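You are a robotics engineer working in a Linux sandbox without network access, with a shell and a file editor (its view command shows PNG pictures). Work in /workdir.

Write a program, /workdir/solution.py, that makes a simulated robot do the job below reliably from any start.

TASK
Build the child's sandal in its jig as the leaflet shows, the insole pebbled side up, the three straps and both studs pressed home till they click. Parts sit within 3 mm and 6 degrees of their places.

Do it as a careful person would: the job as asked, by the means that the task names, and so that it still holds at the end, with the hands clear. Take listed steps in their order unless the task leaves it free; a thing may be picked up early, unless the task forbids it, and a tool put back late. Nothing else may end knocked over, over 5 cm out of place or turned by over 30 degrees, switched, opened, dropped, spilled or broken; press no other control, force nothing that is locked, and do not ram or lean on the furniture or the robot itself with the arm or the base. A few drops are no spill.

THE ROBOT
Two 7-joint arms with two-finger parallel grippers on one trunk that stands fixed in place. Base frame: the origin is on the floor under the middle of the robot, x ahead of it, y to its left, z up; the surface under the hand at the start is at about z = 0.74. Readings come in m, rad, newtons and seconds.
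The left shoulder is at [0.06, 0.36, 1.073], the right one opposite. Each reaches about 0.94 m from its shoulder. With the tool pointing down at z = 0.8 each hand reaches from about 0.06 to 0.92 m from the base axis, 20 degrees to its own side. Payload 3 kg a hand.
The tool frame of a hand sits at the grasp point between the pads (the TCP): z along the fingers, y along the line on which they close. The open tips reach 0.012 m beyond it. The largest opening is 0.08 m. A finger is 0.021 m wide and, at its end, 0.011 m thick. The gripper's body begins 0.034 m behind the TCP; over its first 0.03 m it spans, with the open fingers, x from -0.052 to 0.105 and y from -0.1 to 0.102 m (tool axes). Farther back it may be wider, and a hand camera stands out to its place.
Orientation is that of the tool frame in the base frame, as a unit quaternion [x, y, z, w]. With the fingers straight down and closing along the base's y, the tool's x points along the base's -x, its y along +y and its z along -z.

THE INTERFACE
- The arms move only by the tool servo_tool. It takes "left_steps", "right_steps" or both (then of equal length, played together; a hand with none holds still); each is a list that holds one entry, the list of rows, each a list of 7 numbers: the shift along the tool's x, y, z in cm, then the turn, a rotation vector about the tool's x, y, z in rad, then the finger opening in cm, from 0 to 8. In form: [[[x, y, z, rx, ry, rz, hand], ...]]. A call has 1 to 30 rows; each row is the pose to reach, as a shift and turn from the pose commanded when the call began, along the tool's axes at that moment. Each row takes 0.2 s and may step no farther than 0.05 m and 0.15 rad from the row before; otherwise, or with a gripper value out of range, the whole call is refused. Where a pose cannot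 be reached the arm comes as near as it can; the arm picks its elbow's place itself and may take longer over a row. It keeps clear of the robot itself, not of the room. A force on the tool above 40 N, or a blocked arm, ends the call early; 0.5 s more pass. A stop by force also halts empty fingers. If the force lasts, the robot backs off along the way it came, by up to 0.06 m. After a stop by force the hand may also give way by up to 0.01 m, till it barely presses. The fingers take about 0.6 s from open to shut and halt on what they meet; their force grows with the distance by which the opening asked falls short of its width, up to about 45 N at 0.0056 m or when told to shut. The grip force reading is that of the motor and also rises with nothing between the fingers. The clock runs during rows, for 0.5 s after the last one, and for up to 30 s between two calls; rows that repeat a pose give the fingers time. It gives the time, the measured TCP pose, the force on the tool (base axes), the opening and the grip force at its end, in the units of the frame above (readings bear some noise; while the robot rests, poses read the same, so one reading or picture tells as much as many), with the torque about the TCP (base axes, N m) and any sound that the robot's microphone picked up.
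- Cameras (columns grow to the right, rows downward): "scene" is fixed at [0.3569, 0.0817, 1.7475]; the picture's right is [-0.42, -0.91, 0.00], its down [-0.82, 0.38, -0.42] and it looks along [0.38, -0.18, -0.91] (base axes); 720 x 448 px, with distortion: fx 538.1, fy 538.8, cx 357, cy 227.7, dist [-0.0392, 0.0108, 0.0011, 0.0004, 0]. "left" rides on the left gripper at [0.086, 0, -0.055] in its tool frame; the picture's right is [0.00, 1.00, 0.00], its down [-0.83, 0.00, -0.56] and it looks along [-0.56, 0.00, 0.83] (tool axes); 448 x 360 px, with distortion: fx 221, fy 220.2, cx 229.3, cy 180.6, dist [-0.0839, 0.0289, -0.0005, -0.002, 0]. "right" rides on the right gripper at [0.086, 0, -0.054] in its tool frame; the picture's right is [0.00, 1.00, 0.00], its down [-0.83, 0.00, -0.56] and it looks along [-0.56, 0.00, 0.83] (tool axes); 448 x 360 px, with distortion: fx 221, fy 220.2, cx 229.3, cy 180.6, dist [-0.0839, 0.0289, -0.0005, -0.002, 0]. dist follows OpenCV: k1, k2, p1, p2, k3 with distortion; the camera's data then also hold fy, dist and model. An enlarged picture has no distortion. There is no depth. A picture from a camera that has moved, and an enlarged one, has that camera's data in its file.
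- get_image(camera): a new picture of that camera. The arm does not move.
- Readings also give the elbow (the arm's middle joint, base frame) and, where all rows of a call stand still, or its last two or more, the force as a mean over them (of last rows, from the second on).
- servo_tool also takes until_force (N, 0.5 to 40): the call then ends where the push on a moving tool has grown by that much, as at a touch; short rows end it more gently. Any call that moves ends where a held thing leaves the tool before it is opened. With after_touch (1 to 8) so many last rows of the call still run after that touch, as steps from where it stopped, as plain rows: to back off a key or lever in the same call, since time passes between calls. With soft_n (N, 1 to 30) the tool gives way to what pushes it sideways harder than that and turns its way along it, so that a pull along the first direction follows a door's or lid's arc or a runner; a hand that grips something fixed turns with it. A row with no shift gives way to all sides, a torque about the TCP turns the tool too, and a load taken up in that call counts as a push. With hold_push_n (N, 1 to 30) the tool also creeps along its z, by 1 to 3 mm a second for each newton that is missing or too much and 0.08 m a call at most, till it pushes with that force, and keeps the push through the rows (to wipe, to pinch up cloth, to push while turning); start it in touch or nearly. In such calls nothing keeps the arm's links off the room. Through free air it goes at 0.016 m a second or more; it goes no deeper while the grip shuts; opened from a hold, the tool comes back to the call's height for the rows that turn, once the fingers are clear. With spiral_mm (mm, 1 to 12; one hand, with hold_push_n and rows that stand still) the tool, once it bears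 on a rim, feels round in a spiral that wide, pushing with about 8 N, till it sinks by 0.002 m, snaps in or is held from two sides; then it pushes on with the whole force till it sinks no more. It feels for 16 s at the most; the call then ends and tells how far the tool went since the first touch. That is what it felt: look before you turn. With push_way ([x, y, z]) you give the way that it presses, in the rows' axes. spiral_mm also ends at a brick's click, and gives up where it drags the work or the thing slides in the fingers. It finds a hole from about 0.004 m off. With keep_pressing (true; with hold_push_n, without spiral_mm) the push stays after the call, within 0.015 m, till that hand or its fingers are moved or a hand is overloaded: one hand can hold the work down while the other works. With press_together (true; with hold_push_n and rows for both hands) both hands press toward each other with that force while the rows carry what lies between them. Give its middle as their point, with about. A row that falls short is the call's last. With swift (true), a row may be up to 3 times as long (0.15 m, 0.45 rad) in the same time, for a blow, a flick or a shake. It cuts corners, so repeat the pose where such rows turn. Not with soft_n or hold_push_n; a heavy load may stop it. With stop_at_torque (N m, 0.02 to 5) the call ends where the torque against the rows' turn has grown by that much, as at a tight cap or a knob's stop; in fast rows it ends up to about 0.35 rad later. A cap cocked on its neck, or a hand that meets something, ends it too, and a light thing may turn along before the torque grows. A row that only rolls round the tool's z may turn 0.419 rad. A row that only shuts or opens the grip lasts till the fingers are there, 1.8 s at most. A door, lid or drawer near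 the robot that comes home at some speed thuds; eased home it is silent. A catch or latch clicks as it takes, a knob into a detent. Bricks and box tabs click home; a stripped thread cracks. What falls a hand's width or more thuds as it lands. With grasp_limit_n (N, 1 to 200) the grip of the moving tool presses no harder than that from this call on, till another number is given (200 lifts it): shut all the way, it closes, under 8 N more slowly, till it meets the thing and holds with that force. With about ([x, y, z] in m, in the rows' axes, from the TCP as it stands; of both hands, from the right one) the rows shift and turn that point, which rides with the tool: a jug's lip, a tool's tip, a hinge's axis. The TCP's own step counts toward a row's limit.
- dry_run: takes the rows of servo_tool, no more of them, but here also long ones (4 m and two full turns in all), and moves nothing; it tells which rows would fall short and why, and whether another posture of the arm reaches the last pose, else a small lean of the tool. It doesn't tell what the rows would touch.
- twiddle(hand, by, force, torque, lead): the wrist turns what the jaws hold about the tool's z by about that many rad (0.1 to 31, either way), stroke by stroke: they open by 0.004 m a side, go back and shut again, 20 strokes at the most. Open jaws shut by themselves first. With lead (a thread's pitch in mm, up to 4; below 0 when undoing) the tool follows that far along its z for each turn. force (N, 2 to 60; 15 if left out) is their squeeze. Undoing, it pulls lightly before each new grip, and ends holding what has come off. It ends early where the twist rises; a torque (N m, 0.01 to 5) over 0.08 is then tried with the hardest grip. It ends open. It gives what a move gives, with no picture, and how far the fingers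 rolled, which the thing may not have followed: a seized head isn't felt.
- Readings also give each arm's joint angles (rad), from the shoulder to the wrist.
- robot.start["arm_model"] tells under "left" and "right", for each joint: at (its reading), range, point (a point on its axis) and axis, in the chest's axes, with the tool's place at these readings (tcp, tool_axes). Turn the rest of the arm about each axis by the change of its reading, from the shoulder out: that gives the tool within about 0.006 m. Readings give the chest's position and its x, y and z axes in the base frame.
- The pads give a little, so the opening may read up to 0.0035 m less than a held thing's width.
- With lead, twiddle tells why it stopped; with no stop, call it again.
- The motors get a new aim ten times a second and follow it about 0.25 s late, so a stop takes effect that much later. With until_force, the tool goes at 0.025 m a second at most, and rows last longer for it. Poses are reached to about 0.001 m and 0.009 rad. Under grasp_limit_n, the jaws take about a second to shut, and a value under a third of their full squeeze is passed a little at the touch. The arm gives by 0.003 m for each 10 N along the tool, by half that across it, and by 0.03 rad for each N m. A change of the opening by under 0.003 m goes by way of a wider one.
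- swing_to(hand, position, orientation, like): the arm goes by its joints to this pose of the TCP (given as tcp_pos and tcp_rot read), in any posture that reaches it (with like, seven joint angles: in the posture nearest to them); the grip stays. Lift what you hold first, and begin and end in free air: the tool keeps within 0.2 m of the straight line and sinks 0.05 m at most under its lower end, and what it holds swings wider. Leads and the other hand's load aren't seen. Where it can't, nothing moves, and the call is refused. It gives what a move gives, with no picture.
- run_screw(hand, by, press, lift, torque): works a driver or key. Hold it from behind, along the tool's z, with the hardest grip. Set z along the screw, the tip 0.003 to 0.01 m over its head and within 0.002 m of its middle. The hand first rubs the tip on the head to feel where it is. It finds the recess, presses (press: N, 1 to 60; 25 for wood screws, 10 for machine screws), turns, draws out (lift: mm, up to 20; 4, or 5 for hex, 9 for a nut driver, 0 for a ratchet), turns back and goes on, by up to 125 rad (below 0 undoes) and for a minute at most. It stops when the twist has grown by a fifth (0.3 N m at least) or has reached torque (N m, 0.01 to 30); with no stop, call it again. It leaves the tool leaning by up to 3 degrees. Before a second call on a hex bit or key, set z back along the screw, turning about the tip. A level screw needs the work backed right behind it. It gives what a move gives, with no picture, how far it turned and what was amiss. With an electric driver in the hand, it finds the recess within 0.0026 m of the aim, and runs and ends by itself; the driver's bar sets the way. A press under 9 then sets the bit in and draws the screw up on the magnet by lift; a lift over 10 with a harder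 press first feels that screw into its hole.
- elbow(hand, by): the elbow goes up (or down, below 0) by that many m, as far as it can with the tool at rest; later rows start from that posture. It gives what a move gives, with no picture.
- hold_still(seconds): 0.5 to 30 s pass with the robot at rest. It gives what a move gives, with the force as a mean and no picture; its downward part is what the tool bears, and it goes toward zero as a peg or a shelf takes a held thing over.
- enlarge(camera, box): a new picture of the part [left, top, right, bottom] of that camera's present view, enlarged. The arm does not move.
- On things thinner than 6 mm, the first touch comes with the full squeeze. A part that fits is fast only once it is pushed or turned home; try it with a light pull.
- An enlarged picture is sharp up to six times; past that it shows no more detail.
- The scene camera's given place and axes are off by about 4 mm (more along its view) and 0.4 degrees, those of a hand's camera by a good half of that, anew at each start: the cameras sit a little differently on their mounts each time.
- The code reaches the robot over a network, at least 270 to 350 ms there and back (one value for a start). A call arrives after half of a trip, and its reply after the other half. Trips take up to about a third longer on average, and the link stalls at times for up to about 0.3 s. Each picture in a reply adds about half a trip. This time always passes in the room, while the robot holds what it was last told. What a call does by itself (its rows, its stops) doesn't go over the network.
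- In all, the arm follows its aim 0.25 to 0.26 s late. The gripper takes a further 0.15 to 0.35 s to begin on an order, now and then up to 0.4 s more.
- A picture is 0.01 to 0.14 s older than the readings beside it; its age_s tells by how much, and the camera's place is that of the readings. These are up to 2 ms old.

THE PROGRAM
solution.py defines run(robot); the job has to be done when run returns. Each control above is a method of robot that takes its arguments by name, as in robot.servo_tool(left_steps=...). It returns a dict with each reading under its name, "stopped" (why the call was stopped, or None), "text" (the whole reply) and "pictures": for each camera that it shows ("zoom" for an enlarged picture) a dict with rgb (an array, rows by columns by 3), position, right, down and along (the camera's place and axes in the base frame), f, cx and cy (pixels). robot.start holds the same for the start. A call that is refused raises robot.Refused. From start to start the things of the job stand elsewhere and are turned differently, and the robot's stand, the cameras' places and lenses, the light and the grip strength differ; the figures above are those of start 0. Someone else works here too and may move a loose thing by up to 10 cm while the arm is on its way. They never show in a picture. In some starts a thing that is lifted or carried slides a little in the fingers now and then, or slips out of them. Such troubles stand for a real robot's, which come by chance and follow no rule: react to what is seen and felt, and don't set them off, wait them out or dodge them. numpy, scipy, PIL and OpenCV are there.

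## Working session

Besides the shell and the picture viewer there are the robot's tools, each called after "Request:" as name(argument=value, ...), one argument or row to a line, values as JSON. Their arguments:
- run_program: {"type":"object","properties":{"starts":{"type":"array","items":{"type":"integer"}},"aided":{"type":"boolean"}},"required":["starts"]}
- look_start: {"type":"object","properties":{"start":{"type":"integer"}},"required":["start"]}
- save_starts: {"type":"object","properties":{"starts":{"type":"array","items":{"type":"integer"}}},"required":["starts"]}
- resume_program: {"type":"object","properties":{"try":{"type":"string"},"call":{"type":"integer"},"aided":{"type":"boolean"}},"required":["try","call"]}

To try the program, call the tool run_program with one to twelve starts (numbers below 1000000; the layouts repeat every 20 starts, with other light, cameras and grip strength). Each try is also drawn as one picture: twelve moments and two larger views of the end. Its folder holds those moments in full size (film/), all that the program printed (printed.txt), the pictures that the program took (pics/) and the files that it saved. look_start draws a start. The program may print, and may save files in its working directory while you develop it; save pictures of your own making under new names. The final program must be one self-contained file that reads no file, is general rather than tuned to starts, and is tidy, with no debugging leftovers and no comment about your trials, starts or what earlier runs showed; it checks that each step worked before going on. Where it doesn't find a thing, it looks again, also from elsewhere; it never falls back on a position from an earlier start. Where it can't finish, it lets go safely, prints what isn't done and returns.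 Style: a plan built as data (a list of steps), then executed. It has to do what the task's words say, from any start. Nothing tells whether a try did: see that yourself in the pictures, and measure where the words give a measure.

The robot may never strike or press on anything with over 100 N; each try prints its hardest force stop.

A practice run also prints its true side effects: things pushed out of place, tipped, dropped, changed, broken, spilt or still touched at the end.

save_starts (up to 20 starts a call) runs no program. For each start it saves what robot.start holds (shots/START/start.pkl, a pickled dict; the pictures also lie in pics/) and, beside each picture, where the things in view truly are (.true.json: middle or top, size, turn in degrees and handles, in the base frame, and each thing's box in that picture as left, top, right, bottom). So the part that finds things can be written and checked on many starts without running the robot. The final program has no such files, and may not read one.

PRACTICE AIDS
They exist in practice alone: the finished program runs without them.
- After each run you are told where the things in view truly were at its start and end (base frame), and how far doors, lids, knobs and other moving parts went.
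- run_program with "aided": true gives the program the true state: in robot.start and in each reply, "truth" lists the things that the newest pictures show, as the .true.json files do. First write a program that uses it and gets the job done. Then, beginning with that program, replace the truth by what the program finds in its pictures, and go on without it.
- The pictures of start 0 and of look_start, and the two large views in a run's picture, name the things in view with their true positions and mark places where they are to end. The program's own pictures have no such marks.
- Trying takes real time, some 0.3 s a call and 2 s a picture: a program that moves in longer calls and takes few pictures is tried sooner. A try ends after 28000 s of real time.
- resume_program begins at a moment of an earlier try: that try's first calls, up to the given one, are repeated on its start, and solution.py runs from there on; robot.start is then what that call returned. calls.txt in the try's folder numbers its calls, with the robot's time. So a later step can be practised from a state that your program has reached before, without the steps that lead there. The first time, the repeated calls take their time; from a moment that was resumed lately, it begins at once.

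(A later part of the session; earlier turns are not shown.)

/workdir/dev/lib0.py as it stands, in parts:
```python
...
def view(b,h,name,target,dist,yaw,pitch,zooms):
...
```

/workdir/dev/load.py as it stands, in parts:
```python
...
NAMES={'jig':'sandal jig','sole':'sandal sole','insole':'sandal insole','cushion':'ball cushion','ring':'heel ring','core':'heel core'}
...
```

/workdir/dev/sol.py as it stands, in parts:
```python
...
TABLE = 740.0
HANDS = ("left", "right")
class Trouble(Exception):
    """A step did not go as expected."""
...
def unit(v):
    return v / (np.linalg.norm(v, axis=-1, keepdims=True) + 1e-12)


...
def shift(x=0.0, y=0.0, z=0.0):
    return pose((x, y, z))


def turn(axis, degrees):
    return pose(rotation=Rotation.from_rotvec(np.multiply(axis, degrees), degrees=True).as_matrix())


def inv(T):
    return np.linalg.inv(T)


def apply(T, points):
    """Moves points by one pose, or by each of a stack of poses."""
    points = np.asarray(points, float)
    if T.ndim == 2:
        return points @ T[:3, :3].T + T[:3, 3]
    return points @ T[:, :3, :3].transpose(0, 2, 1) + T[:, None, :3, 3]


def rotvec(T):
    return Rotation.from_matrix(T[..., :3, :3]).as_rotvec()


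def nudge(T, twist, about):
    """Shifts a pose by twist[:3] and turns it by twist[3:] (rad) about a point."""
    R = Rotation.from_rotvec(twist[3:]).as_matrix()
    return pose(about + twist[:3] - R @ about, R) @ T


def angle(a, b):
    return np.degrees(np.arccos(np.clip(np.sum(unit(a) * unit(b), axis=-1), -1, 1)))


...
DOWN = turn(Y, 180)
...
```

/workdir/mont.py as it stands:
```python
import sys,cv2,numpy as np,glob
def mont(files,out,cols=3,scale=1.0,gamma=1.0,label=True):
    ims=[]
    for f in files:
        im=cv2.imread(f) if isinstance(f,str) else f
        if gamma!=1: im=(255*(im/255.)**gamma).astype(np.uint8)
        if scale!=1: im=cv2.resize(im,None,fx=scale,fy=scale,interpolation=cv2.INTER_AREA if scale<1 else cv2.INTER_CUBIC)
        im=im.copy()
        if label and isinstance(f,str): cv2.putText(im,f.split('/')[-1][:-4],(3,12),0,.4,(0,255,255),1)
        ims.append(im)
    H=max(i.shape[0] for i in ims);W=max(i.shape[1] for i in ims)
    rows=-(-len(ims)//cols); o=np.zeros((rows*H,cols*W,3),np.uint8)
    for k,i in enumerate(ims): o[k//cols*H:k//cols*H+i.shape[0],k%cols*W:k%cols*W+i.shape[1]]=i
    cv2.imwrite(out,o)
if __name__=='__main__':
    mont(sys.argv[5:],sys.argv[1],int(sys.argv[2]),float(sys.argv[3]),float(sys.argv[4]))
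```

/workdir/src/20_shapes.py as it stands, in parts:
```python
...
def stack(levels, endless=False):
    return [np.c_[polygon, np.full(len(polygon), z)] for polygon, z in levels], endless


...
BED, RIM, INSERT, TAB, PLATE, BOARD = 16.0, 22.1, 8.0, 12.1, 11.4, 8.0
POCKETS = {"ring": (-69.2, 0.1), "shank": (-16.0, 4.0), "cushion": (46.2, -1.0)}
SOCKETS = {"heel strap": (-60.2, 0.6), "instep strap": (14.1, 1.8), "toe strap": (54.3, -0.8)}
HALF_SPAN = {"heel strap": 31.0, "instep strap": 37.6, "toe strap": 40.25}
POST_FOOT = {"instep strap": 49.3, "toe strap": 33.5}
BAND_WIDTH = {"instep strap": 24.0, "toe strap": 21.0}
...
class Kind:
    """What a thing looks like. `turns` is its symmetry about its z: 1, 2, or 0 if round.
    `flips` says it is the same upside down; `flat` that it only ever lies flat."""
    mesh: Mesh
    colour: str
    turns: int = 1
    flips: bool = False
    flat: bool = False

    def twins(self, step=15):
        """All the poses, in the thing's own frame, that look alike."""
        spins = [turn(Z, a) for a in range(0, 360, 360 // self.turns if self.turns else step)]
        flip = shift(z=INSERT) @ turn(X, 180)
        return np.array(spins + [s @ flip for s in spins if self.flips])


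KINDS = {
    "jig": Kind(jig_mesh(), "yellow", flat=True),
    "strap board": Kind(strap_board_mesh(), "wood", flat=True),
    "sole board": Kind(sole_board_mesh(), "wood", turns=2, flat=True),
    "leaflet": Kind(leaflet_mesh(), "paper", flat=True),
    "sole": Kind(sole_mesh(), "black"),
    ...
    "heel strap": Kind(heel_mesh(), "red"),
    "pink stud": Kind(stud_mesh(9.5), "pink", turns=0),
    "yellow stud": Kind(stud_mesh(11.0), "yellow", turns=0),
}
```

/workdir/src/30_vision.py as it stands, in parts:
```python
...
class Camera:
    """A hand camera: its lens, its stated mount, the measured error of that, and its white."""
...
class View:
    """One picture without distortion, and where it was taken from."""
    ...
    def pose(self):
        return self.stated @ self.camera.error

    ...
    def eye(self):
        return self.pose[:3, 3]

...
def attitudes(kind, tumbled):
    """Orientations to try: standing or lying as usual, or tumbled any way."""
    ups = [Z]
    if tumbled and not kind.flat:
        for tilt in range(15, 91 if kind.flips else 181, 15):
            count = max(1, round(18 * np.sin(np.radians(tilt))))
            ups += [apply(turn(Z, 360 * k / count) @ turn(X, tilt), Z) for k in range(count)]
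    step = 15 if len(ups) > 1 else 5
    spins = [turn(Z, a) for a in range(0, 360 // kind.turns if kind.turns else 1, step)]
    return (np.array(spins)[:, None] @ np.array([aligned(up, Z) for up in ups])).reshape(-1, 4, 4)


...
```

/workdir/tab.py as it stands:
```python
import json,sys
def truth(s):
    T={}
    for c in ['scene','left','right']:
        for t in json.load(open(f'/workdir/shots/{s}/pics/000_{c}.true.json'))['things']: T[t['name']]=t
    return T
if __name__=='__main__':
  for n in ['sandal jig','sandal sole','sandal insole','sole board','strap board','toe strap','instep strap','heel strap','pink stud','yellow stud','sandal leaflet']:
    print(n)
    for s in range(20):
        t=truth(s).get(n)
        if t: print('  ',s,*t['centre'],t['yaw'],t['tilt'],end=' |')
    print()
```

View /workdir/pics/m.png

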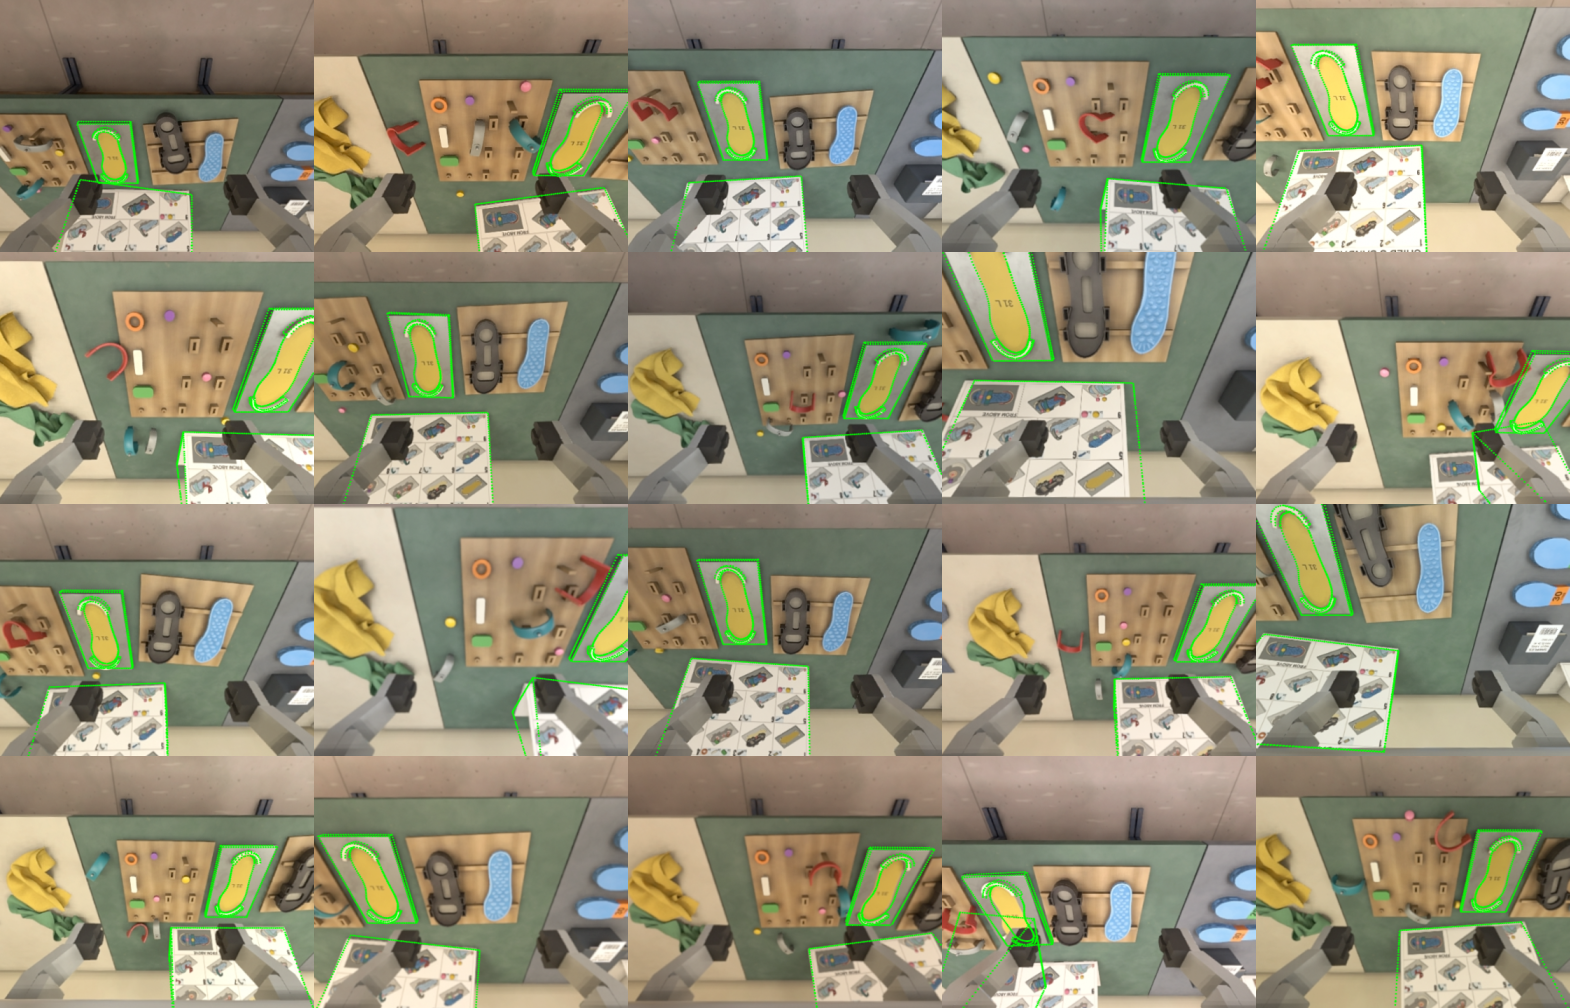

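```bash
cd /workdir; python3 - <<'E'
p='src/20_shapes.py';s=open(p).read()
s=s.replace('''    `flips` says it is the same upside down; `flat` that it only ever lies flat."""''','''    `flips` says it is the same upside down; `flat` that it only ever lies flat; `swing` is how
    far it may be turned from facing the robot."""''')
s=s.replace('''    flat: bool = False
''','''    flat: bool = False
    swing: int = 180
''')
s=s.replace('''"paper", flat=True),''','''"paper", flat=True, swing=30),''')
open(p,'w').write(s)
p='src/30_vision.py';s=open(p).read()
s=s.replace('''    spins = [turn(Z, a) for a in range(0, 360 // kind.turns if kind.turns else 1, step)]
''','''    swing = kind.swing // kind.turns if kind.turns else 1
    spins = [turn(Z, a) for a in range(-swing, swing, step)]
''')
open(p,'w').write(s)
E
cat > src/40_arms.py <<'E'


# ---------------------------------------------------------------- arms

def between(keys, step, spin=6.5):
    """Poses that lead through the keys in steps of at most so many mm and degrees."""
    path = []
    for a, b in zip(keys, keys[1:]):
        move, roll = b[:3, 3] - a[:3, 3], rotvec(b @ inv(a))
        count = int(max(np.linalg.norm(move) / step, np.degrees(np.linalg.norm(roll)) / spin)) + 1
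        path += [nudge(a, np.r_[move, roll] * (k + 1) / count, a[:3, 3]) for k in range(count)]
    return np.array(path)


class Arm:
    """One arm's kinematics, worked out for many postures at a time."""

    def __init__(self, model, chest):
        self.zero = np.array(model["at"])
        self.low, self.high = (np.array(model["range"]) + (0.15, -0.15)).T
        self.low[3], self.low[5] = 0.68, 0.25
        self.points = apply(chest, 1000 * np.array(model["point"]))
        self.axes = unit(np.array(model["axis"])) @ chest[:3, :3].T
        self.tool = chest @ pose(1000 * np.array(model["tcp"]), np.array(model["tool_axes"]).T)

    def forward(self, postures):
        """The tool's poses, a point on each joint's axis, and the axes."""
        moved = np.tile(np.eye(4), (len(postures), 1, 1))
        points, axes = [], []
        for point, axis, by in zip(self.points, self.axes, (postures - self.zero).T):
            points.append(moved[:, :3, :3] @ point + moved[:, :3, 3])
            axes.append(moved[:, :3, :3] @ axis)
            moved[:, :3, :3] = moved[:, :3, :3] @ Rotation.from_rotvec(by[:, None] * axis).as_matrix()
            moved[:, :3, 3] = points[-1] - moved[:, :3, :3] @ point
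        return moved @ self.tool, np.stack(points, 1), np.stack(axes, 1)

    def solve(self, targets):
        """Elbow-up postures for tool poses, and the strain of each (infinite if out of reach)."""
        postures = np.tile(self.zero, (len(targets), 1))
        ahead, now = targets[:, :3, 3] - self.points[0], self.tool[:3, 3] - self.points[0]
        bearing = np.arctan2(ahead[:, 1], ahead[:, 0]) - np.arctan2(now[1], now[0])
        postures[:, 0] += bearing * self.axes[0, 2]
        weights = np.array([1, 1, 1, 1, 1, 1, 8.0])
        for _ in range(22):
            tools, points, axes = self.forward(postures)
            error = np.c_[(targets - tools)[:, :3, 3] / 300, rotvec(targets @ inv(tools))]
            slopes = np.concatenate([np.cross(axes, tools[:, None, :3, 3] - points) / 300, axes], 2)
            slopes *= weights[:, None]
            normal = slopes @ slopes.transpose(0, 2, 1) + np.diag([1, 1, 4, 1, 1, 1, 1]) * 2e-3
            pull = slopes @ error[..., None]
            pull[:, 2, 0] -= 1e-3 * postures[:, 2]
            step = np.linalg.solve(normal, pull)[..., 0]
            postures += weights * step / np.maximum(1, np.abs(step).max(1, keepdims=True) / 0.4)
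            postures[:, :6] = np.clip(postures[:, :6], self.low[:6], self.high[:6])
        middle = (self.low[6] + self.high[6]) / 2
        postures[:, 6] = (postures[:, 6] - middle + np.pi) % (2 * np.pi) - np.pi + middle
        spare = np.minimum(postures - self.low, self.high - postures)
        usable = (np.linalg.norm(error, axis=1) < 0.003) & (spare[:, 6] > 0.05)
        usable &= points[:, 5, 2] > TABLE + 130
        return postures, np.where(usable, np.sum(np.clip(1 - spare / 0.4, 0, 1) ** 2, 1), np.inf)


class Hand:
    """Moves one arm and its fingers, and takes pictures with its camera."""

    def __init__(self, robot, readings, side):
        self.robot, self.readings, self.side = robot, readings, side
        chest = pose(1000 * np.array(readings["chest position"]), np.array(readings["chest axes"]).T)
        self.arm = Arm(readings["arm_model"][side], chest)
        self.camera = Camera(readings["pictures"][side], self.tool, self.opening)
        self.asked, self.squeeze, self.clicks = 80.0, 200, 0
        self.park = shift(380, 480 if side == "left" else -480, 1000) @ DOWN

    @property
    def tool(self):
        return pose(1000 * np.array(self.readings[self.side + "_tcp_pos"]),
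                    Rotation.from_quat(self.readings[self.side + "_tcp_rot"]).as_matrix())

    @property
    def opening(self):
        return 1000 * self.readings[self.side + "_opening"]

    @property
    def force(self):
        return np.array(self.readings[self.side + "_ft_force"])

    @property
    def posture(self):
        return np.array(self.readings[self.side + "_joint angles"])

    def call(self, control, **arguments):
        reply = getattr(self.robot, control)(**arguments)
        self.readings.update(reply)
        self.clicks += reply["text"].lower().count("click")
        return reply

    def follow(self, path, **options):
        """Plays poses as rows. Gives the reason if it was stopped on the way."""
        origin, stopped = self.tool, None
        while len(path) and not stopped:
            relative = inv(origin) @ path[:30]
            rows = np.c_[relative[:, :3, 3] / 10, rotvec(relative), np.full(len(relative), self.asked / 10)]
            count = np.cumprod(np.linalg.norm(rows[:, 3:6], axis=1) < 2.0).sum()
            stopped = self.call("servo_tool", **{self.side + "_steps": [rows[:count].tolist()]},
                                **options)["stopped"]
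            origin, path = path[count - 1], path[count:]
        return stopped

    def move(self, *keys, step=20.0):
        """Goes through the poses along straight lines, in free air."""
        stopped = self.follow(between([self.tool, *keys, keys[-1]], step))
        if stopped:
            raise Trouble(f"the {self.side} hand was stopped ({stopped})")

    def settle(self, target):
        """Goes to a pose nearby and corrects what is left."""
        for _ in range(4):
            error = inv(self.tool) @ target
            if np.linalg.norm(error[:3, 3]) < 0.2 and np.linalg.norm(rotvec(error)) < 0.003:
                return
            self.move(target, step=8)

    def feel(self, way, force, step=0.6):
        """Shifts the tool slowly till it meets that force. Tells whether it did."""
        return bool(self.follow(between([self.tool, pose(way) @ self.tool], step), until_force=force))

    def set_fingers(self, opening, **options):
        self.asked = float(np.clip(opening, 0, 80))
        self.follow(np.array([self.tool] * 3), **options)

    def look(self, point=None, radius=None):
        """A picture of a ball in the base frame, or of the whole view."""
        camera = self.camera
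        corners = np.array([(0, 0), camera.size])
        if point is not None:
            local = apply(inv(self.tool @ camera.stated_mount), point)
            half = max(30, camera.f * radius * np.linalg.norm(local) / local[2] ** 2)
            half = np.minimum(half * camera.size / camera.size[1], camera.size / 2)
            middle = np.clip(camera.f * local[:2] / local[2] + camera.middle, half, camera.size - half)
            corners = np.array([middle - half, middle + half])
        reply = self.call("enlarge", camera=self.side, box=corners.astype(int).ravel().tolist())
        return View(camera, reply["pictures"]["zoom"], self.tool, self.opening)
E
cat > src/50_planning.py <<'E'


# ---------------------------------------------------------------- room for the hand

# Boxes (low corner, high corner, spacing of test points) in the tool frame. For a finger, y
# counts outward from the face of its pad.
TIP = 12.0
FINGER = (((-9.5, 0, -6), (9.5, 13.5, TIP), 3.5), ((-11, 7, -15), (11, 20, -6), 5),
          ((-11, 11, -34), (11, 25.5, -15), 6))
BODY = (((-32, -102, -100), (32, 102, -34), 9), ((-52, -22, -75), (-32, 22, -36), 9),
        ((32, -24, -85), (105, 24, -37), 9), ((-55, -55, -260), (55, 55, -100), 30))


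def skin(boxes):
    """Points on the faces of boxes, but for those that face the wrist."""
    points = []
    for low, high, spacing in boxes:
        ticks = [np.linspace(a, b, int((b - a) / spacing) + 2) for a, b in zip(low, high)]
        grid = np.stack(np.meshgrid(*ticks), -1).reshape(-1, 3)
        points.append(grid[(grid[:, :2] == low[:2]).any(1) | (grid == high).any(1)])
    return np.vstack(points)


FINGER_SKIN, BODY_SKIN = skin(FINGER), skin(BODY)


def finger_points(width, gap):
    """Points of the room that the fingers sweep as they close by gap each on that width."""
    one = FINGER_SKIN + np.outer(width / 2 + gap * (FINGER_SKIN[:, 1] > 5), Y)
    return np.vstack([one, one * (1, -1, 1)])


def fits_in_hand(points, width):
    """Whether points in the tool frame stay out of the hand when the pads are that far apart."""
    folded = np.c_[points[:, 0], np.abs(points[:, 1]) - width / 2 - 2, points[:, 2]]
    return not any(((p > np.subtract(low, room)) & (p < np.add(high, room))).all(1).any()
                   for p, boxes, room in ((folded, FINGER, 0), (points, BODY, 3))
                   for low, high, _ in boxes)


class Relief:
    """A height map of the bench with some (mesh, pose) things on it, in 1 mm cells."""
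    CORNER, SIZE = np.array([150, -750]), (1100, 1500)

    def __init__(self, table, things):
        heights = np.full(self.SIZE, table, np.float32)
        tris = np.vstack([np.zeros((0, 3, 3))] + [apply(at, m.points)[m.faces] for m, at in things])
        tris = tris[np.argsort(tris[..., 2].max(1))]
        cells = np.rint(tris[..., :2] - self.CORNER).astype(np.int32)[..., ::-1].copy()
        for corners, top in zip(cells, tris[..., 2].max(1).tolist()):
            cv2.fillConvexPoly(heights, corners, top)
        self.table, self.maps = table, {0: heights}

    def grown(self, margin):
        if margin not in self.maps:
            disc = cv2.getStructuringElement(cv2.MORPH_ELLIPSE if margin < 8 else cv2.MORPH_RECT,
                                             (2 * margin + 1,) * 2)
            self.maps[margin] = cv2.dilate(self.maps[0], disc)
        return self.maps[margin]

    def headroom(self, poses, points, margin):
        """For each pose, how far the points stay above all that lies within margin of them."""
        room = [np.zeros(0)]
        for first in range(0, len(poses), 500):
            world = apply(poses[first:first + 500], points)
            cells = np.clip(world[..., :2] - self.CORNER + 0.5, 0, np.subtract(self.SIZE, 1)).astype(int)
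            room.append((world[..., 2] - self.grown(margin)[cells[..., 0], cells[..., 1]]).min(1))
        return np.concatenate(room)


# ---------------------------------------------------------------- grasps

@dataclass
class Grasp:
    """A tool pose in a thing's own frame, the width between the pads, and how poor a hold it is."""
    tool: np.ndarray
    width: float
    cost: float


LEANS, ANY_LEAN = (0, 10, -10, 20, -20, 30, -30, 40, -40, 50, -50), range(-180, 180, 15)


def pinches(point, azimuth, width, bite, leans=LEANS, skews=(0,), cost=0.0):
    """Grasps round a point, with the tips going past it by bite. The pads close along the thing's
    y, turned by azimuth; the hand leans about that line, and may be skewed out of square."""
    for lean, skew in itertools.product(leans, skews):
        anchor = (-4.5 * np.clip(np.sin(np.radians(2 * lean)) * 1.5, -1, 1), 0,
                  TIP - bite - width / 2 * abs(np.sin(np.radians(skew))))
        yield Grasp(pose(point) @ turn(Z, azimuth) @ DOWN @ turn(Y, lean) @ turn(X, skew)
                    @ pose(np.negative(anchor)), width, cost + abs(skew) / 2.5)


def both_ways(point, azimuth, *arguments, **options):
    return [g for a in (azimuth, azimuth + 180) for g in pinches(point, a, *arguments, **options)]


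def arch_grasps(name):
    return [*pinches((0, 0, POST_FOOT[name] - 4.5), 90, BAND_WIDTH[name], 8, skews=(0, 6, -6, 12, -12))]


def stud_grasps(width):
    return [*pinches((0, 0, 5), 0, width, 3.2, ANY_LEAN),
            *pinches((0, 0, 5), 0, width, 7, ANY_LEAN)]


INSERT_TOP = (0, 0, INSERT - 1.8)
GRASPS = {
    "sole": [*both_ways((-18, 3.95, 9), 0, 58.3, 6), *both_ways((-18, 3.95, 12), 0, 58.3, 4, cost=1)],
    "insole": both_ways((-18, 3.95, 4.4), 0, 50.3, 2.8),
    "cushion": [*pinches(INSERT_TOP, 90, 30, 1.8, skews=(0, 5, -5, 8, -8)),
                *pinches(INSERT_TOP, 0, 46, 1.8, cost=0.5)],
    "shank": [*pinches(INSERT_TOP, 0, 16, 1.8), *pinches(INSERT_TOP, 90, 56, 1.8, cost=1.5)],
    "ring": [*pinches(INSERT_TOP, 0, 31.1, 1.8)],
    "core": [*pinches(INSERT_TOP, 0, 17, 1.8)],
    "toe strap": arch_grasps("toe strap"),
    "instep strap": arch_grasps("instep strap"),
    "heel strap": [*both_ways((0, 0, 24), 0, 65.8, 9, ANY_LEAN),
                   *both_ways((3, 0, 30), 0, 65.8, 4, ANY_LEAN, cost=1),
                   *both_ways((0, 31, 24), 0, 3.8, 9, ANY_LEAN, cost=3),
                   *both_ways((0, -31, 24), 0, 3.8, 9, ANY_LEAN, cost=3)],
    "pink stud": stud_grasps(19),
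    "yellow stud": stud_grasps(22),
}
GRASPS = {name: [g for g in grasps
                 if fits_in_hand(apply(inv(g.tool), KINDS[name].mesh.cloud), g.width)]
          for name, grasps in GRASPS.items()}
PICK_GAP, RELEASE_GAP = 4.0, 1.7


class Access:
    """How well each hand can hold a thing at one pose: `cost` by hand, twin and grasp, and `lift`,
    how far above that pose the fingers must let go. More lift than `proud` rules a grasp out."""

    def __init__(self, hands, relief, grasps, poses, gap, proud=0.0):
        self.poses = poses
        self.tools = poses[:, None] @ np.array([g.tool for g in grasps])
        tilt = angle(self.tools[..., :3, 2], -Z)
        cost = np.where(tilt < 62, (tilt / 25) ** 2 + [g.cost / 2 for g in grasps], np.inf)
        self.lift = np.zeros(cost.shape)
        widths = np.array([g.width for g in grasps])
        for width in np.unique(widths):
            live = np.isfinite(cost) & (widths == width)
            tools, fingers = self.tools[live], finger_points(width, gap)
            lift = np.maximum(0.4 - relief.headroom(tools, fingers, int(gap > 2)), 0)
            lift = np.maximum(lift, 3 - relief.headroom(tools, BODY_SKIN, 7))
            tight = np.clip(-relief.headroom(tools, fingers, 4) - lift, 0, 3) / 3
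            cost[live] += np.where(lift <= proud + 0.01, tight + lift / 4, np.inf)
            self.lift[live] = lift
        live = np.isfinite(cost)
        self.cost = np.array([cost] * len(hands))
        for number, hand in enumerate(hands):
            if live.any():
                self.cost[number][live] += hand.arm.solve(self.tools[live])[1]
        self.best = self.cost.min(1)


@dataclass
class Carry:
    """One pick and one put. The grasp is in the frame of the thing as it was found, and `goal` is
    the look-alike of the asked pose that suits the arm."""
    hand: Hand
    grasp: Grasp
    goal: np.ndarray
    lift: float
    final: bool


def join(hands, grasps, at, pick, put, final):
    """The best carry from one Access to another."""
    hand, grasp = np.unravel_index(np.argmin(pick.best + put.best), pick.best.shape)
    first, second = pick.cost[hand, :, grasp].argmin(), put.cost[hand, :, grasp].argmin()
    twin = inv(at) @ pick.poses[first]
    return Carry(hands[hand], Grasp(twin @ grasps[grasp].tool, grasps[grasp].width, 0),
                 put.poses[second] @ inv(twin), put.lift[second, grasp], final)


REGRASP_COST = 5.0


def plan_carry(hands, relief, name, at, goal, proud, resting_poses):
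    """The first carry on the best way to the goal, by way of resting poses where that is needed."""
    grasps, twins = GRASPS[name], KINDS[name].twins()
    pick = Access(hands, relief, grasps, at @ twins, PICK_GAP)
    put = Access(hands, relief, grasps, goal @ twins, RELEASE_GAP, proud)
    direct = (pick.best + put.best).min()
    if direct > REGRASP_COST + 2 and np.isfinite(pick.best.min() + put.best.min()):
        stops = [Access(hands, relief, grasps, rest @ twins, PICK_GAP) for rest in resting_poses()]
        best = np.array([stop.best.ravel() for stop in stops])
        onward = (best + put.best.ravel()).min(1)
        hops = np.array([(best + row).min(1) for row in best]) + REGRASP_COST
        for _ in range(2):
            onward = np.minimum(onward, (hops + onward).min(1))
        total = (best + pick.best.ravel()).min(1) + REGRASP_COST + onward
        if total.min() < direct:
            return join(hands, grasps, at, pick, stops[total.argmin()], False)
    return join(hands, grasps, at, pick, put, True) if np.isfinite(direct) else None
E
cd dev; cat > t3.py <<'E'
from load import *
class R: pass
def world(s):
    T=truth(s);W={}
    for n,k in KINDS.items():
        t=T.get(NAMES.get(n,'sandal leaflet' if n=='leaflet' else n))
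        if not t: continue
        m=k.mesh;c=(m.points.min(0)+m.points.max(0))/2
        R=turn(Z,t['yaw']+90)@(turn(Y,-t['tilt']) if n=='heel strap' else np.eye(4))
        W[n]=pose(1000*np.array(t['centre']))@R@pose(-c)
        if not t['tilt'] and n not in('heel strap',):
            z=apply(W[n],m.points)[:,2].min();sup=min((740,748,756,758),key=lambda v:abs(v-z));W[n]=shift(z=sup-z)@W[n]
    return W
if __name__=='__main__':
  print({n:len(g) for n,g in GRASPS.items()},len(FINGER_SKIN),len(BODY_SKIN))
  for s in map(int,sys.argv[1:]):
    d=pickle.load(open(f'/workdir/shots/{s}/start.pkl','rb'));hands=[Hand(None,d,h) for h in HANDS];W=world(s);J=W['jig']
    G={'sole':J,**{n:J@shift(*POCKETS[n],8) for n in ('cushion','shank','ring')},'core':J@shift(*POCKETS['ring'],8),'insole':J@shift(z=16),**{n:J@shift(*SOCKETS[n],RIM) for n in('toe strap','instep strap','heel strap')}}
    G['pink stud']=G['toe strap']@shift(z=33.5);G['yellow stud']=G['instep strap']@shift(z=49.3)
    out=[]
    for n,g in G.items():
        t=time.time();rel=Relief(740,[(KINDS[k].mesh,a) for k,a in W.items() if k!=n]);tw=KINDS[n].twins()
        pk=Access(hands,rel,GRASPS[n],W[n]@tw,PICK_GAP);pt=Access(hands,rel,GRASPS[n],g@tw,RELEASE_GAP,6.5 if n in('cushion','shank','ring','core') else 1)
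        tot=(pk.best+pt.best);c=join(hands,GRASPS[n],W[n],pk,pt,True)
        out.append(f"{n[:6]} {tot.min():.1f}{c.hand.side[0]}"+(f"[{pk.best.min():.1f},{pt.best.min():.1f}]" if tot.min()>7 else f" {angle((W[n]@c.grasp.tool)[:3,2],-Z):.0f}/{angle((c.goal@c.grasp.tool)[:3,2],-Z):.0f}"+(f" l{c.lift:.1f}" if c.lift>0 else ''))+(f' {time.time()-t:.1f}s' if time.time()-t>1.5 else ''))
        W[n]=g
    print(s,' | '.join(out))
E
python3 t3.py $(seq 0 19)
```

```text
{'sole': 20, 'insole': 13, 'cushion': 66, 'shank': 22, 'ring': 11, 'core': 11, 'toe strap': 48, 'instep strap': 45, 'heel strap': 100, 'pink stud': 48, 'yellow stud': 48} 287 1187
0 sole 0.0l 0/0 | cushio infl[0.4,4.1] | shank 1.3r 0/0 l4.0 | ring infl[0.1,inf] | core 1.1r 0/0 l4.0 | insole 0.0l 0/0 | toe st 4.5l 21/21 | instep 5.5r 12/12 | heel s 4.5r 45/0 | pink s infl[inf,0.5] | yellow infl[0.0,0.4]
1 sole 1.0l 0/0 | cushio 1.0r 0/0 l4.0 | shank 1.2r 0/0 l4.0 | ring infl[0.2,inf] | core 1.7r 10/10 l5.2 | insole 0.1l 0/0 | toe st 0.1r 0/0 | instep 0.0l 0/0 | heel s 2.8r 30/15 | pink s 0.0l 0/0 | yellow infl[inf,0.0]
2 sole 0.0l 0/0 | cushio 1.0r 0/0 l4.0 | shank 2.9r 0/0 l4.0 | ring infl[0.2,inf] | core 1.0l 0/0 l4.0 | insole 0.1l 0/0 | toe st 0.0l 0/0 | instep 0.2r 0/0 | heel s 0.0l 0/0 | pink s 0.0r 0/0 | yellow 0.0r 0/0
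3 sole 0.0r 0/0 | cushio 1.1r 0/0 l4.0 | shank 1.5r 0/0 l4.0 | ring infl[0.2,inf] | core 1.1l 0/0 l4.0 | insole 0.3l 10/10 l0.0 | toe st 0.3r 0/0 | instep 3.0r 30/30 | heel s 3.0r 30/15 | pink s 0.1r 0/0 | yellow infl[inf,0.0]
4 sole 0.0l 0/0 | cushio 1.6r 10/10 l5.2 | shank 2.7r 0/0 l4.0 | ring infl[0.2,inf] | core 1.0l 0/0 l4.0 | insole 0.1l 0/0 | toe st 3.8r 30/30 | instep 0.0r 0/0 | heel s 0.0l 1/0 | pink s infl[inf,0.0] | yellow 0.3r 0/0
5 sole 0.3l 10/10 | cushio 1.0r 0/0 l4.0 | shank 2.7l 0/0 l4.0 | ring infl[0.0,inf] | core 1.4l 0/0 l4.0 | insole 0.3l 10/10 l0.0 | toe st infl[inf,0.0] | instep 0.3r 10/10 | heel s 2.3r 38/0 | pink s 0.0l 0/0 | yellow 1.0l 0/0
6 sole 0.0r 0/0 | cushio 1.1r 0/0 l4.0 | shank 1.5r 0/0 l4.0 | ring infl[0.2,inf] | core 1.1l 0/0 l4.0 | insole 0.3l 10/10 l0.0 | toe st 0.0r 0/0 | instep 0.0r 0/0 | heel s 2.8r 30/15 | pink s 0.0r 0/0 | yellow 0.0l 0/0
7 sole 0.1l 0/0 | cushio 1.0r 0/0 l4.0 | shank 1.1r 0/0 l4.0 | ring infl[0.2,inf] | core 1.1l 0/0 l4.0 | insole 0.2l 0/0 | toe st 0.1r 0/0 | instep 0.0r 0/0 | heel s 3.0r 30/15 | pink s 0.1r 0/0 | yellow infl[inf,0.0]
8 sole 0.2r 0/0 | cushio 1.9r 10/10 l5.2 | shank 3.5r 0/0 l4.0 | ring infl[0.2,inf] | core 1.2l 0/0 l4.0 | insole 0.3r 0/0 | toe st 0.7r 0/0 | instep 0.2r 0/0 | heel s infl[2.5,0.1] | pink s 0.3r 0/0 | yellow infl[inf,0.0]
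9 sole 0.0l 0/0 | cushio 1.0r 0/0 l4.0 | shank 2.4r 10/10 l5.2 | ring infl[0.2,inf] | core 1.4r 0/0 l4.0 | insole 0.1l 0/0 | toe st 0.0r 0/0 | instep 0.0r 0/0 | heel s 4.6r 32/0 | pink s 0.3r 0/0 | yellow 1.0r 0/0
10 sole 0.3l 10/10 | cushio 1.9r 10/10 l5.2 | shank 1.1r 0/0 l4.0 | ring infl[0.0,inf] | core 1.2l 0/0 l4.0 | insole 0.3l 0/0 | toe st 6.8r 16/16 | instep 0.3r 10/10 | heel s 1.7l 32/0 | pink s infl[0.3,0.0] | yellow infl[inf,0.0]
11 sole 0.0l 0/0 | cushio 3.2r 20/20 l5.7 | shank 2.5r 0/0 l4.0 | ring infl[0.2,inf] | core 1.0l 0/0 l4.0 | insole 0.0l 0/0 | toe st 2.0r 20/20 | instep 0.3r 10/10 | heel s 4.3l 52/0 | pink s infl[inf,0.0] | yellow 0.3r 0/0
12 sole 0.1r 0/0 | cushio 1.1r 0/0 l4.0 | shank 1.6r 0/0 l4.0 | ring infl[0.3,inf] | core 1.1l 0/0 l4.0 | insole 0.2l 0/0 | toe st 0.1r 0/0 | instep 0.0r 0/0 | heel s 3.3r 30/15 | pink s 0.1l 0/0 | yellow infl[inf,0.0]
13 sole 0.2l 0/0 | cushio 1.7r 10/10 l5.2 | shank 1.4r 0/0 l4.0 | ring infl[0.0,inf] | core 1.3l 0/0 l4.0 | insole 0.3l 10/10 l0.0 | toe st 1.0r 10/10 | instep 0.0r 0/0 | heel s 2.8r 30/15 | pink s 0.0l 0/0 | yellow 0.1r 0/0
14 sole 1.0r 0/0 | cushio 1.1r 0/0 l4.0 | shank 1.5r 0/0 l4.0 | ring infl[0.2,inf] | core 1.1l 0/0 l4.0 | insole 0.3l 10/10 l0.0 | toe st 0.0l 0/0 | instep 0.0r 0/0 | heel s 4.0r 43/0 | pink s 0.3r 0/0 | yellow 0.9r 0/0
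15 sole 0.2l 0/0 | cushio 1.0r 0/0 l4.0 | shank 1.1r 0/0 l4.0 | ring infl[0.2,inf] | core 1.1l 0/0 l4.0 | insole 0.3l 10/10 l0.0 | toe st 0.3r 10/10 | instep 0.3r 0/0 | heel s 3.5r 45/0 | pink s 0.0r 0/0 | yellow 0.0l 0/0
16 sole 0.0l 0/0 | cushio 3.8r 20/20 l5.7 | shank 2.5r 0/0 l4.0 | ring infl[0.2,inf] | core 1.0l 0/0 l4.0 | insole 0.0l 0/0 | toe st 2.3l 20/20 | instep 0.3r 10/10 | heel s 2.9l 30/15 | pink s infl[inf,0.0] | yellow infl[inf,0.0]
17 sole 5.1r 30/30 | cushio 3.0r 20/20 l5.7 | shank 1.6r 10/10 l5.2 | ring infl[0.2,inf] | core 1.4r 0/0 l4.0 | insole 1.0l 10/10 l0.0 | toe st 9.8r[5.8,0.2] | instep 0.0r 0/0 | heel s 0.0r 0/0 | pink s 2.0r 0/0 | yellow infl[inf,0.0]
18 sole 0.5l 10/10 | cushio 3.7r 20/20 l5.7 | shank 2.5r 0/0 l4.0 | ring infl[0.1,inf] | core 1.2r 0/0 l4.0 | insole 0.4l 0/0 | toe st 3.9r 12/12 | instep 0.2r 0/0 | heel s infl[0.5,0.0] | pink s infl[0.9,0.4] | yellow infl[inf,0.2]
19 sole 0.0l 0/0 | cushio 1.0r 0/0 l4.0 | shank 2.9r 0/0 l4.0 | ring infl[0.2,inf] | core 1.0l 0/0 l4.0 | insole 0.1l 0/0 | toe st 0.0r 0/0 | instep 0.0r 0/0 | heel s 0.2l 11/0 | pink s 3.3l 30/30 | yellow infl[inf,0.0]
```

```bash
cd /workdir; python3 - <<'E'
p='src/50_planning.py';s=open(p).read()
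s=s.replace("(9.5, 13.5, TIP), 3.5)","(9, 13, TIP), 3.5)").replace("((-9.5, 0, -6)","((-9, 0, -6)")
s=s.replace("int(gap > 2))","2 if gap else 0)").replace("goal @ twins, RELEASE_GAP, proud","goal @ twins, 0, proud").replace("relief.headroom(tools, fingers, 4)","relief.headroom(tools, fingers, 5)")
s=s.replace('''    return [*pinches((0, 0, 5), 0, width, 3.2, ANY_LEAN),
''','''    return [*pinches((0, 0, 5.3), 0, width, 3.2, ANY_LEAN),
            *pinches((0, 0, 6.3), 0, width, 2.5, ANY_LEAN, cost=1),
''')
open(p,'w').write(s)
E
cd dev; sed -i 's/RELEASE_GAP/0/' t3.py; python3 t3.py 0 1 3 5 8 10 17 18 | tr '|' '\n' | grep -E "ring|stud|pink|yellow|inf|\[" | tr '\n' '|'; python3 - <<'E'
from t3 import *
W=world(3);print(W['yellow stud'],truth(3)['yellow stud'])
E
```

```text
{'sole': 20, 'insole': 13, 'cushion': 66, 'shank': 22, 'ring': 11, 'core': 11, 'toe strap': 48, 'instep strap': 45, 'heel strap': 100, 'pink stud': 72, 'yellow stud': 72} 287 1187| cushio infl[0.4,4.1] | ring 2.1r 0/0 l4.0 | pink s infl[inf,0.5] | yellow 0.7r 15/15| ring 2.8r 0/0 l4.0 | pink s 0.0l 0/0 | yellow 0.9r 15/15| ring 3.0l 0/0 l4.0 | pink s 0.1r 0/0 | yellow 0.8r 15/15| ring 2.4l 0/0 l4.0 | toe st infl[inf,0.0] | pink s 0.0l 0/0 | yellow 0.7l 15/15| ring 3.7r 20/20 l5.5 | heel s infl[2.5,0.1] | pink s 0.3r 0/0 | yellow 0.8r 15/15| ring 2.2l 0/0 l4.0 | pink s 0.7r 15/15 | yellow 0.8l 15/15| ring 2.4r 0/0 l4.0 | toe st 9.8r[5.8,0.2] | pink s 1.0r 15/15 | yellow 0.8r 15/15| ring 2.1r 0/0 l4.0 | heel s infl[0.5,0.0] | pink s 0.7r 15/15 | yellow 1.7r 15/15|[[ 6.81998360e-01  7.31353702e-01  0.00000000e+00  4.98000000e+02]
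 [-7.31353702e-01  6.81998360e-01  0.00000000e+00 -3.94000000e+02]
 [ 0.00000000e+00  0.00000000e+00  1.00000000e+00  7.40000000e+02]
 [ 0.00000000e+00  0.00000000e+00  0.00000000e+00  1.00000000e+00]] {'name': 'yellow stud', 'centre': [0.498, -0.394, 0.746], 'size': [0.022, 0.022, 0.013], 'yaw': -137.0, 'tilt': 0, 'foot_top_z': [0.74, 0.753], 'box': [71, 105, 90, 122]}
```

```bash
cd /workdir/dev; python3 - <<'E'
from t3 import *
s=3;W=world(3);d=pickle.load(open(f'/workdir/shots/{s}/start.pkl','rb'));hands=[Hand(None,d,h) for h in HANDS]
n='yellow stud';rel=Relief(740,[(KINDS[k].mesh,a) for k,a in W.items() if k!=n]);tw=KINDS[n].twins()
pk=Access(hands,rel,GRASPS[n],W[n]@tw,PICK_GAP)
np.set_printoptions(linewidth=200,precision=1,suppress=True)
print(pk.best[1]);print(pk.lift[:,12]);print(pk.cost[1,:,12]); print(GRASPS[n][12].tool,pk.tools[0,12])
E
```

```text
[inf inf inf inf inf inf inf inf inf inf inf 0.4 inf 0.4 inf inf inf inf inf inf inf inf inf inf inf inf inf inf inf inf inf inf inf inf inf 0.9 inf 0.9 1.9 3.7 inf inf inf inf inf inf inf inf inf
 inf inf inf inf inf inf inf inf inf inf inf inf inf inf inf inf inf inf inf inf inf inf inf]
[0.  0.  0.  0.  0.  0.  0.  0.  0.  0.5 0.  0.5 0.  0.  0.  4.5 0.  0.  0.  0.  0.  0.5 0.  0.5]
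[inf inf inf inf inf inf inf inf inf inf inf inf inf inf inf inf inf inf inf inf inf inf inf inf]
[[-1.   0.   0.  -0. ]
 [ 0.   1.   0.   0. ]
 [-0.   0.  -1.  14.1]
 [ 0.   0.   0.   1. ]] [[  -0.7    0.7    0.   498. ]
 [   0.7    0.7   -0.  -394. ]
 [  -0.     0.    -1.   754.1]
 [   0.     0.     0.     1. ]]
```

```bash
cd /workdir; python3 - <<'E'
p='src/40_arms.py';s=open(p).read()
s=s.replace("self.low[3], self.low[5] = 0.68, 0.25","self.low[3], self.low[5] = 0.68, -0.1")
open(p,'w').write(s)
E
cd dev; python3 t3.py 0 1 3 5 8 10 17 18 | tr '|' '\n' | grep -E "yellow|inf|\[" | tr '\n' '|'
```

```text
{'sole': 20, 'insole': 13, 'cushion': 66, 'shank': 22, 'ring': 11, 'core': 11, 'toe strap': 48, 'instep strap': 45, 'heel strap': 100, 'pink stud': 72, 'yellow stud': 72} 287 1187| cushio infl[0.4,4.1] | pink s infl[inf,0.5] | yellow 0.7r 15/15| yellow 0.9r 15/15| yellow 0.1r 0/0| toe st infl[inf,0.0] | yellow 0.7l 15/15| heel s infl[2.5,0.0] | yellow 0.3r 0/0| yellow 0.8l 15/15| toe st 9.0r[5.0,0.2] | yellow 0.8r 15/15| heel s infl[0.5,0.0] | yellow 1.7r 15/15|
```

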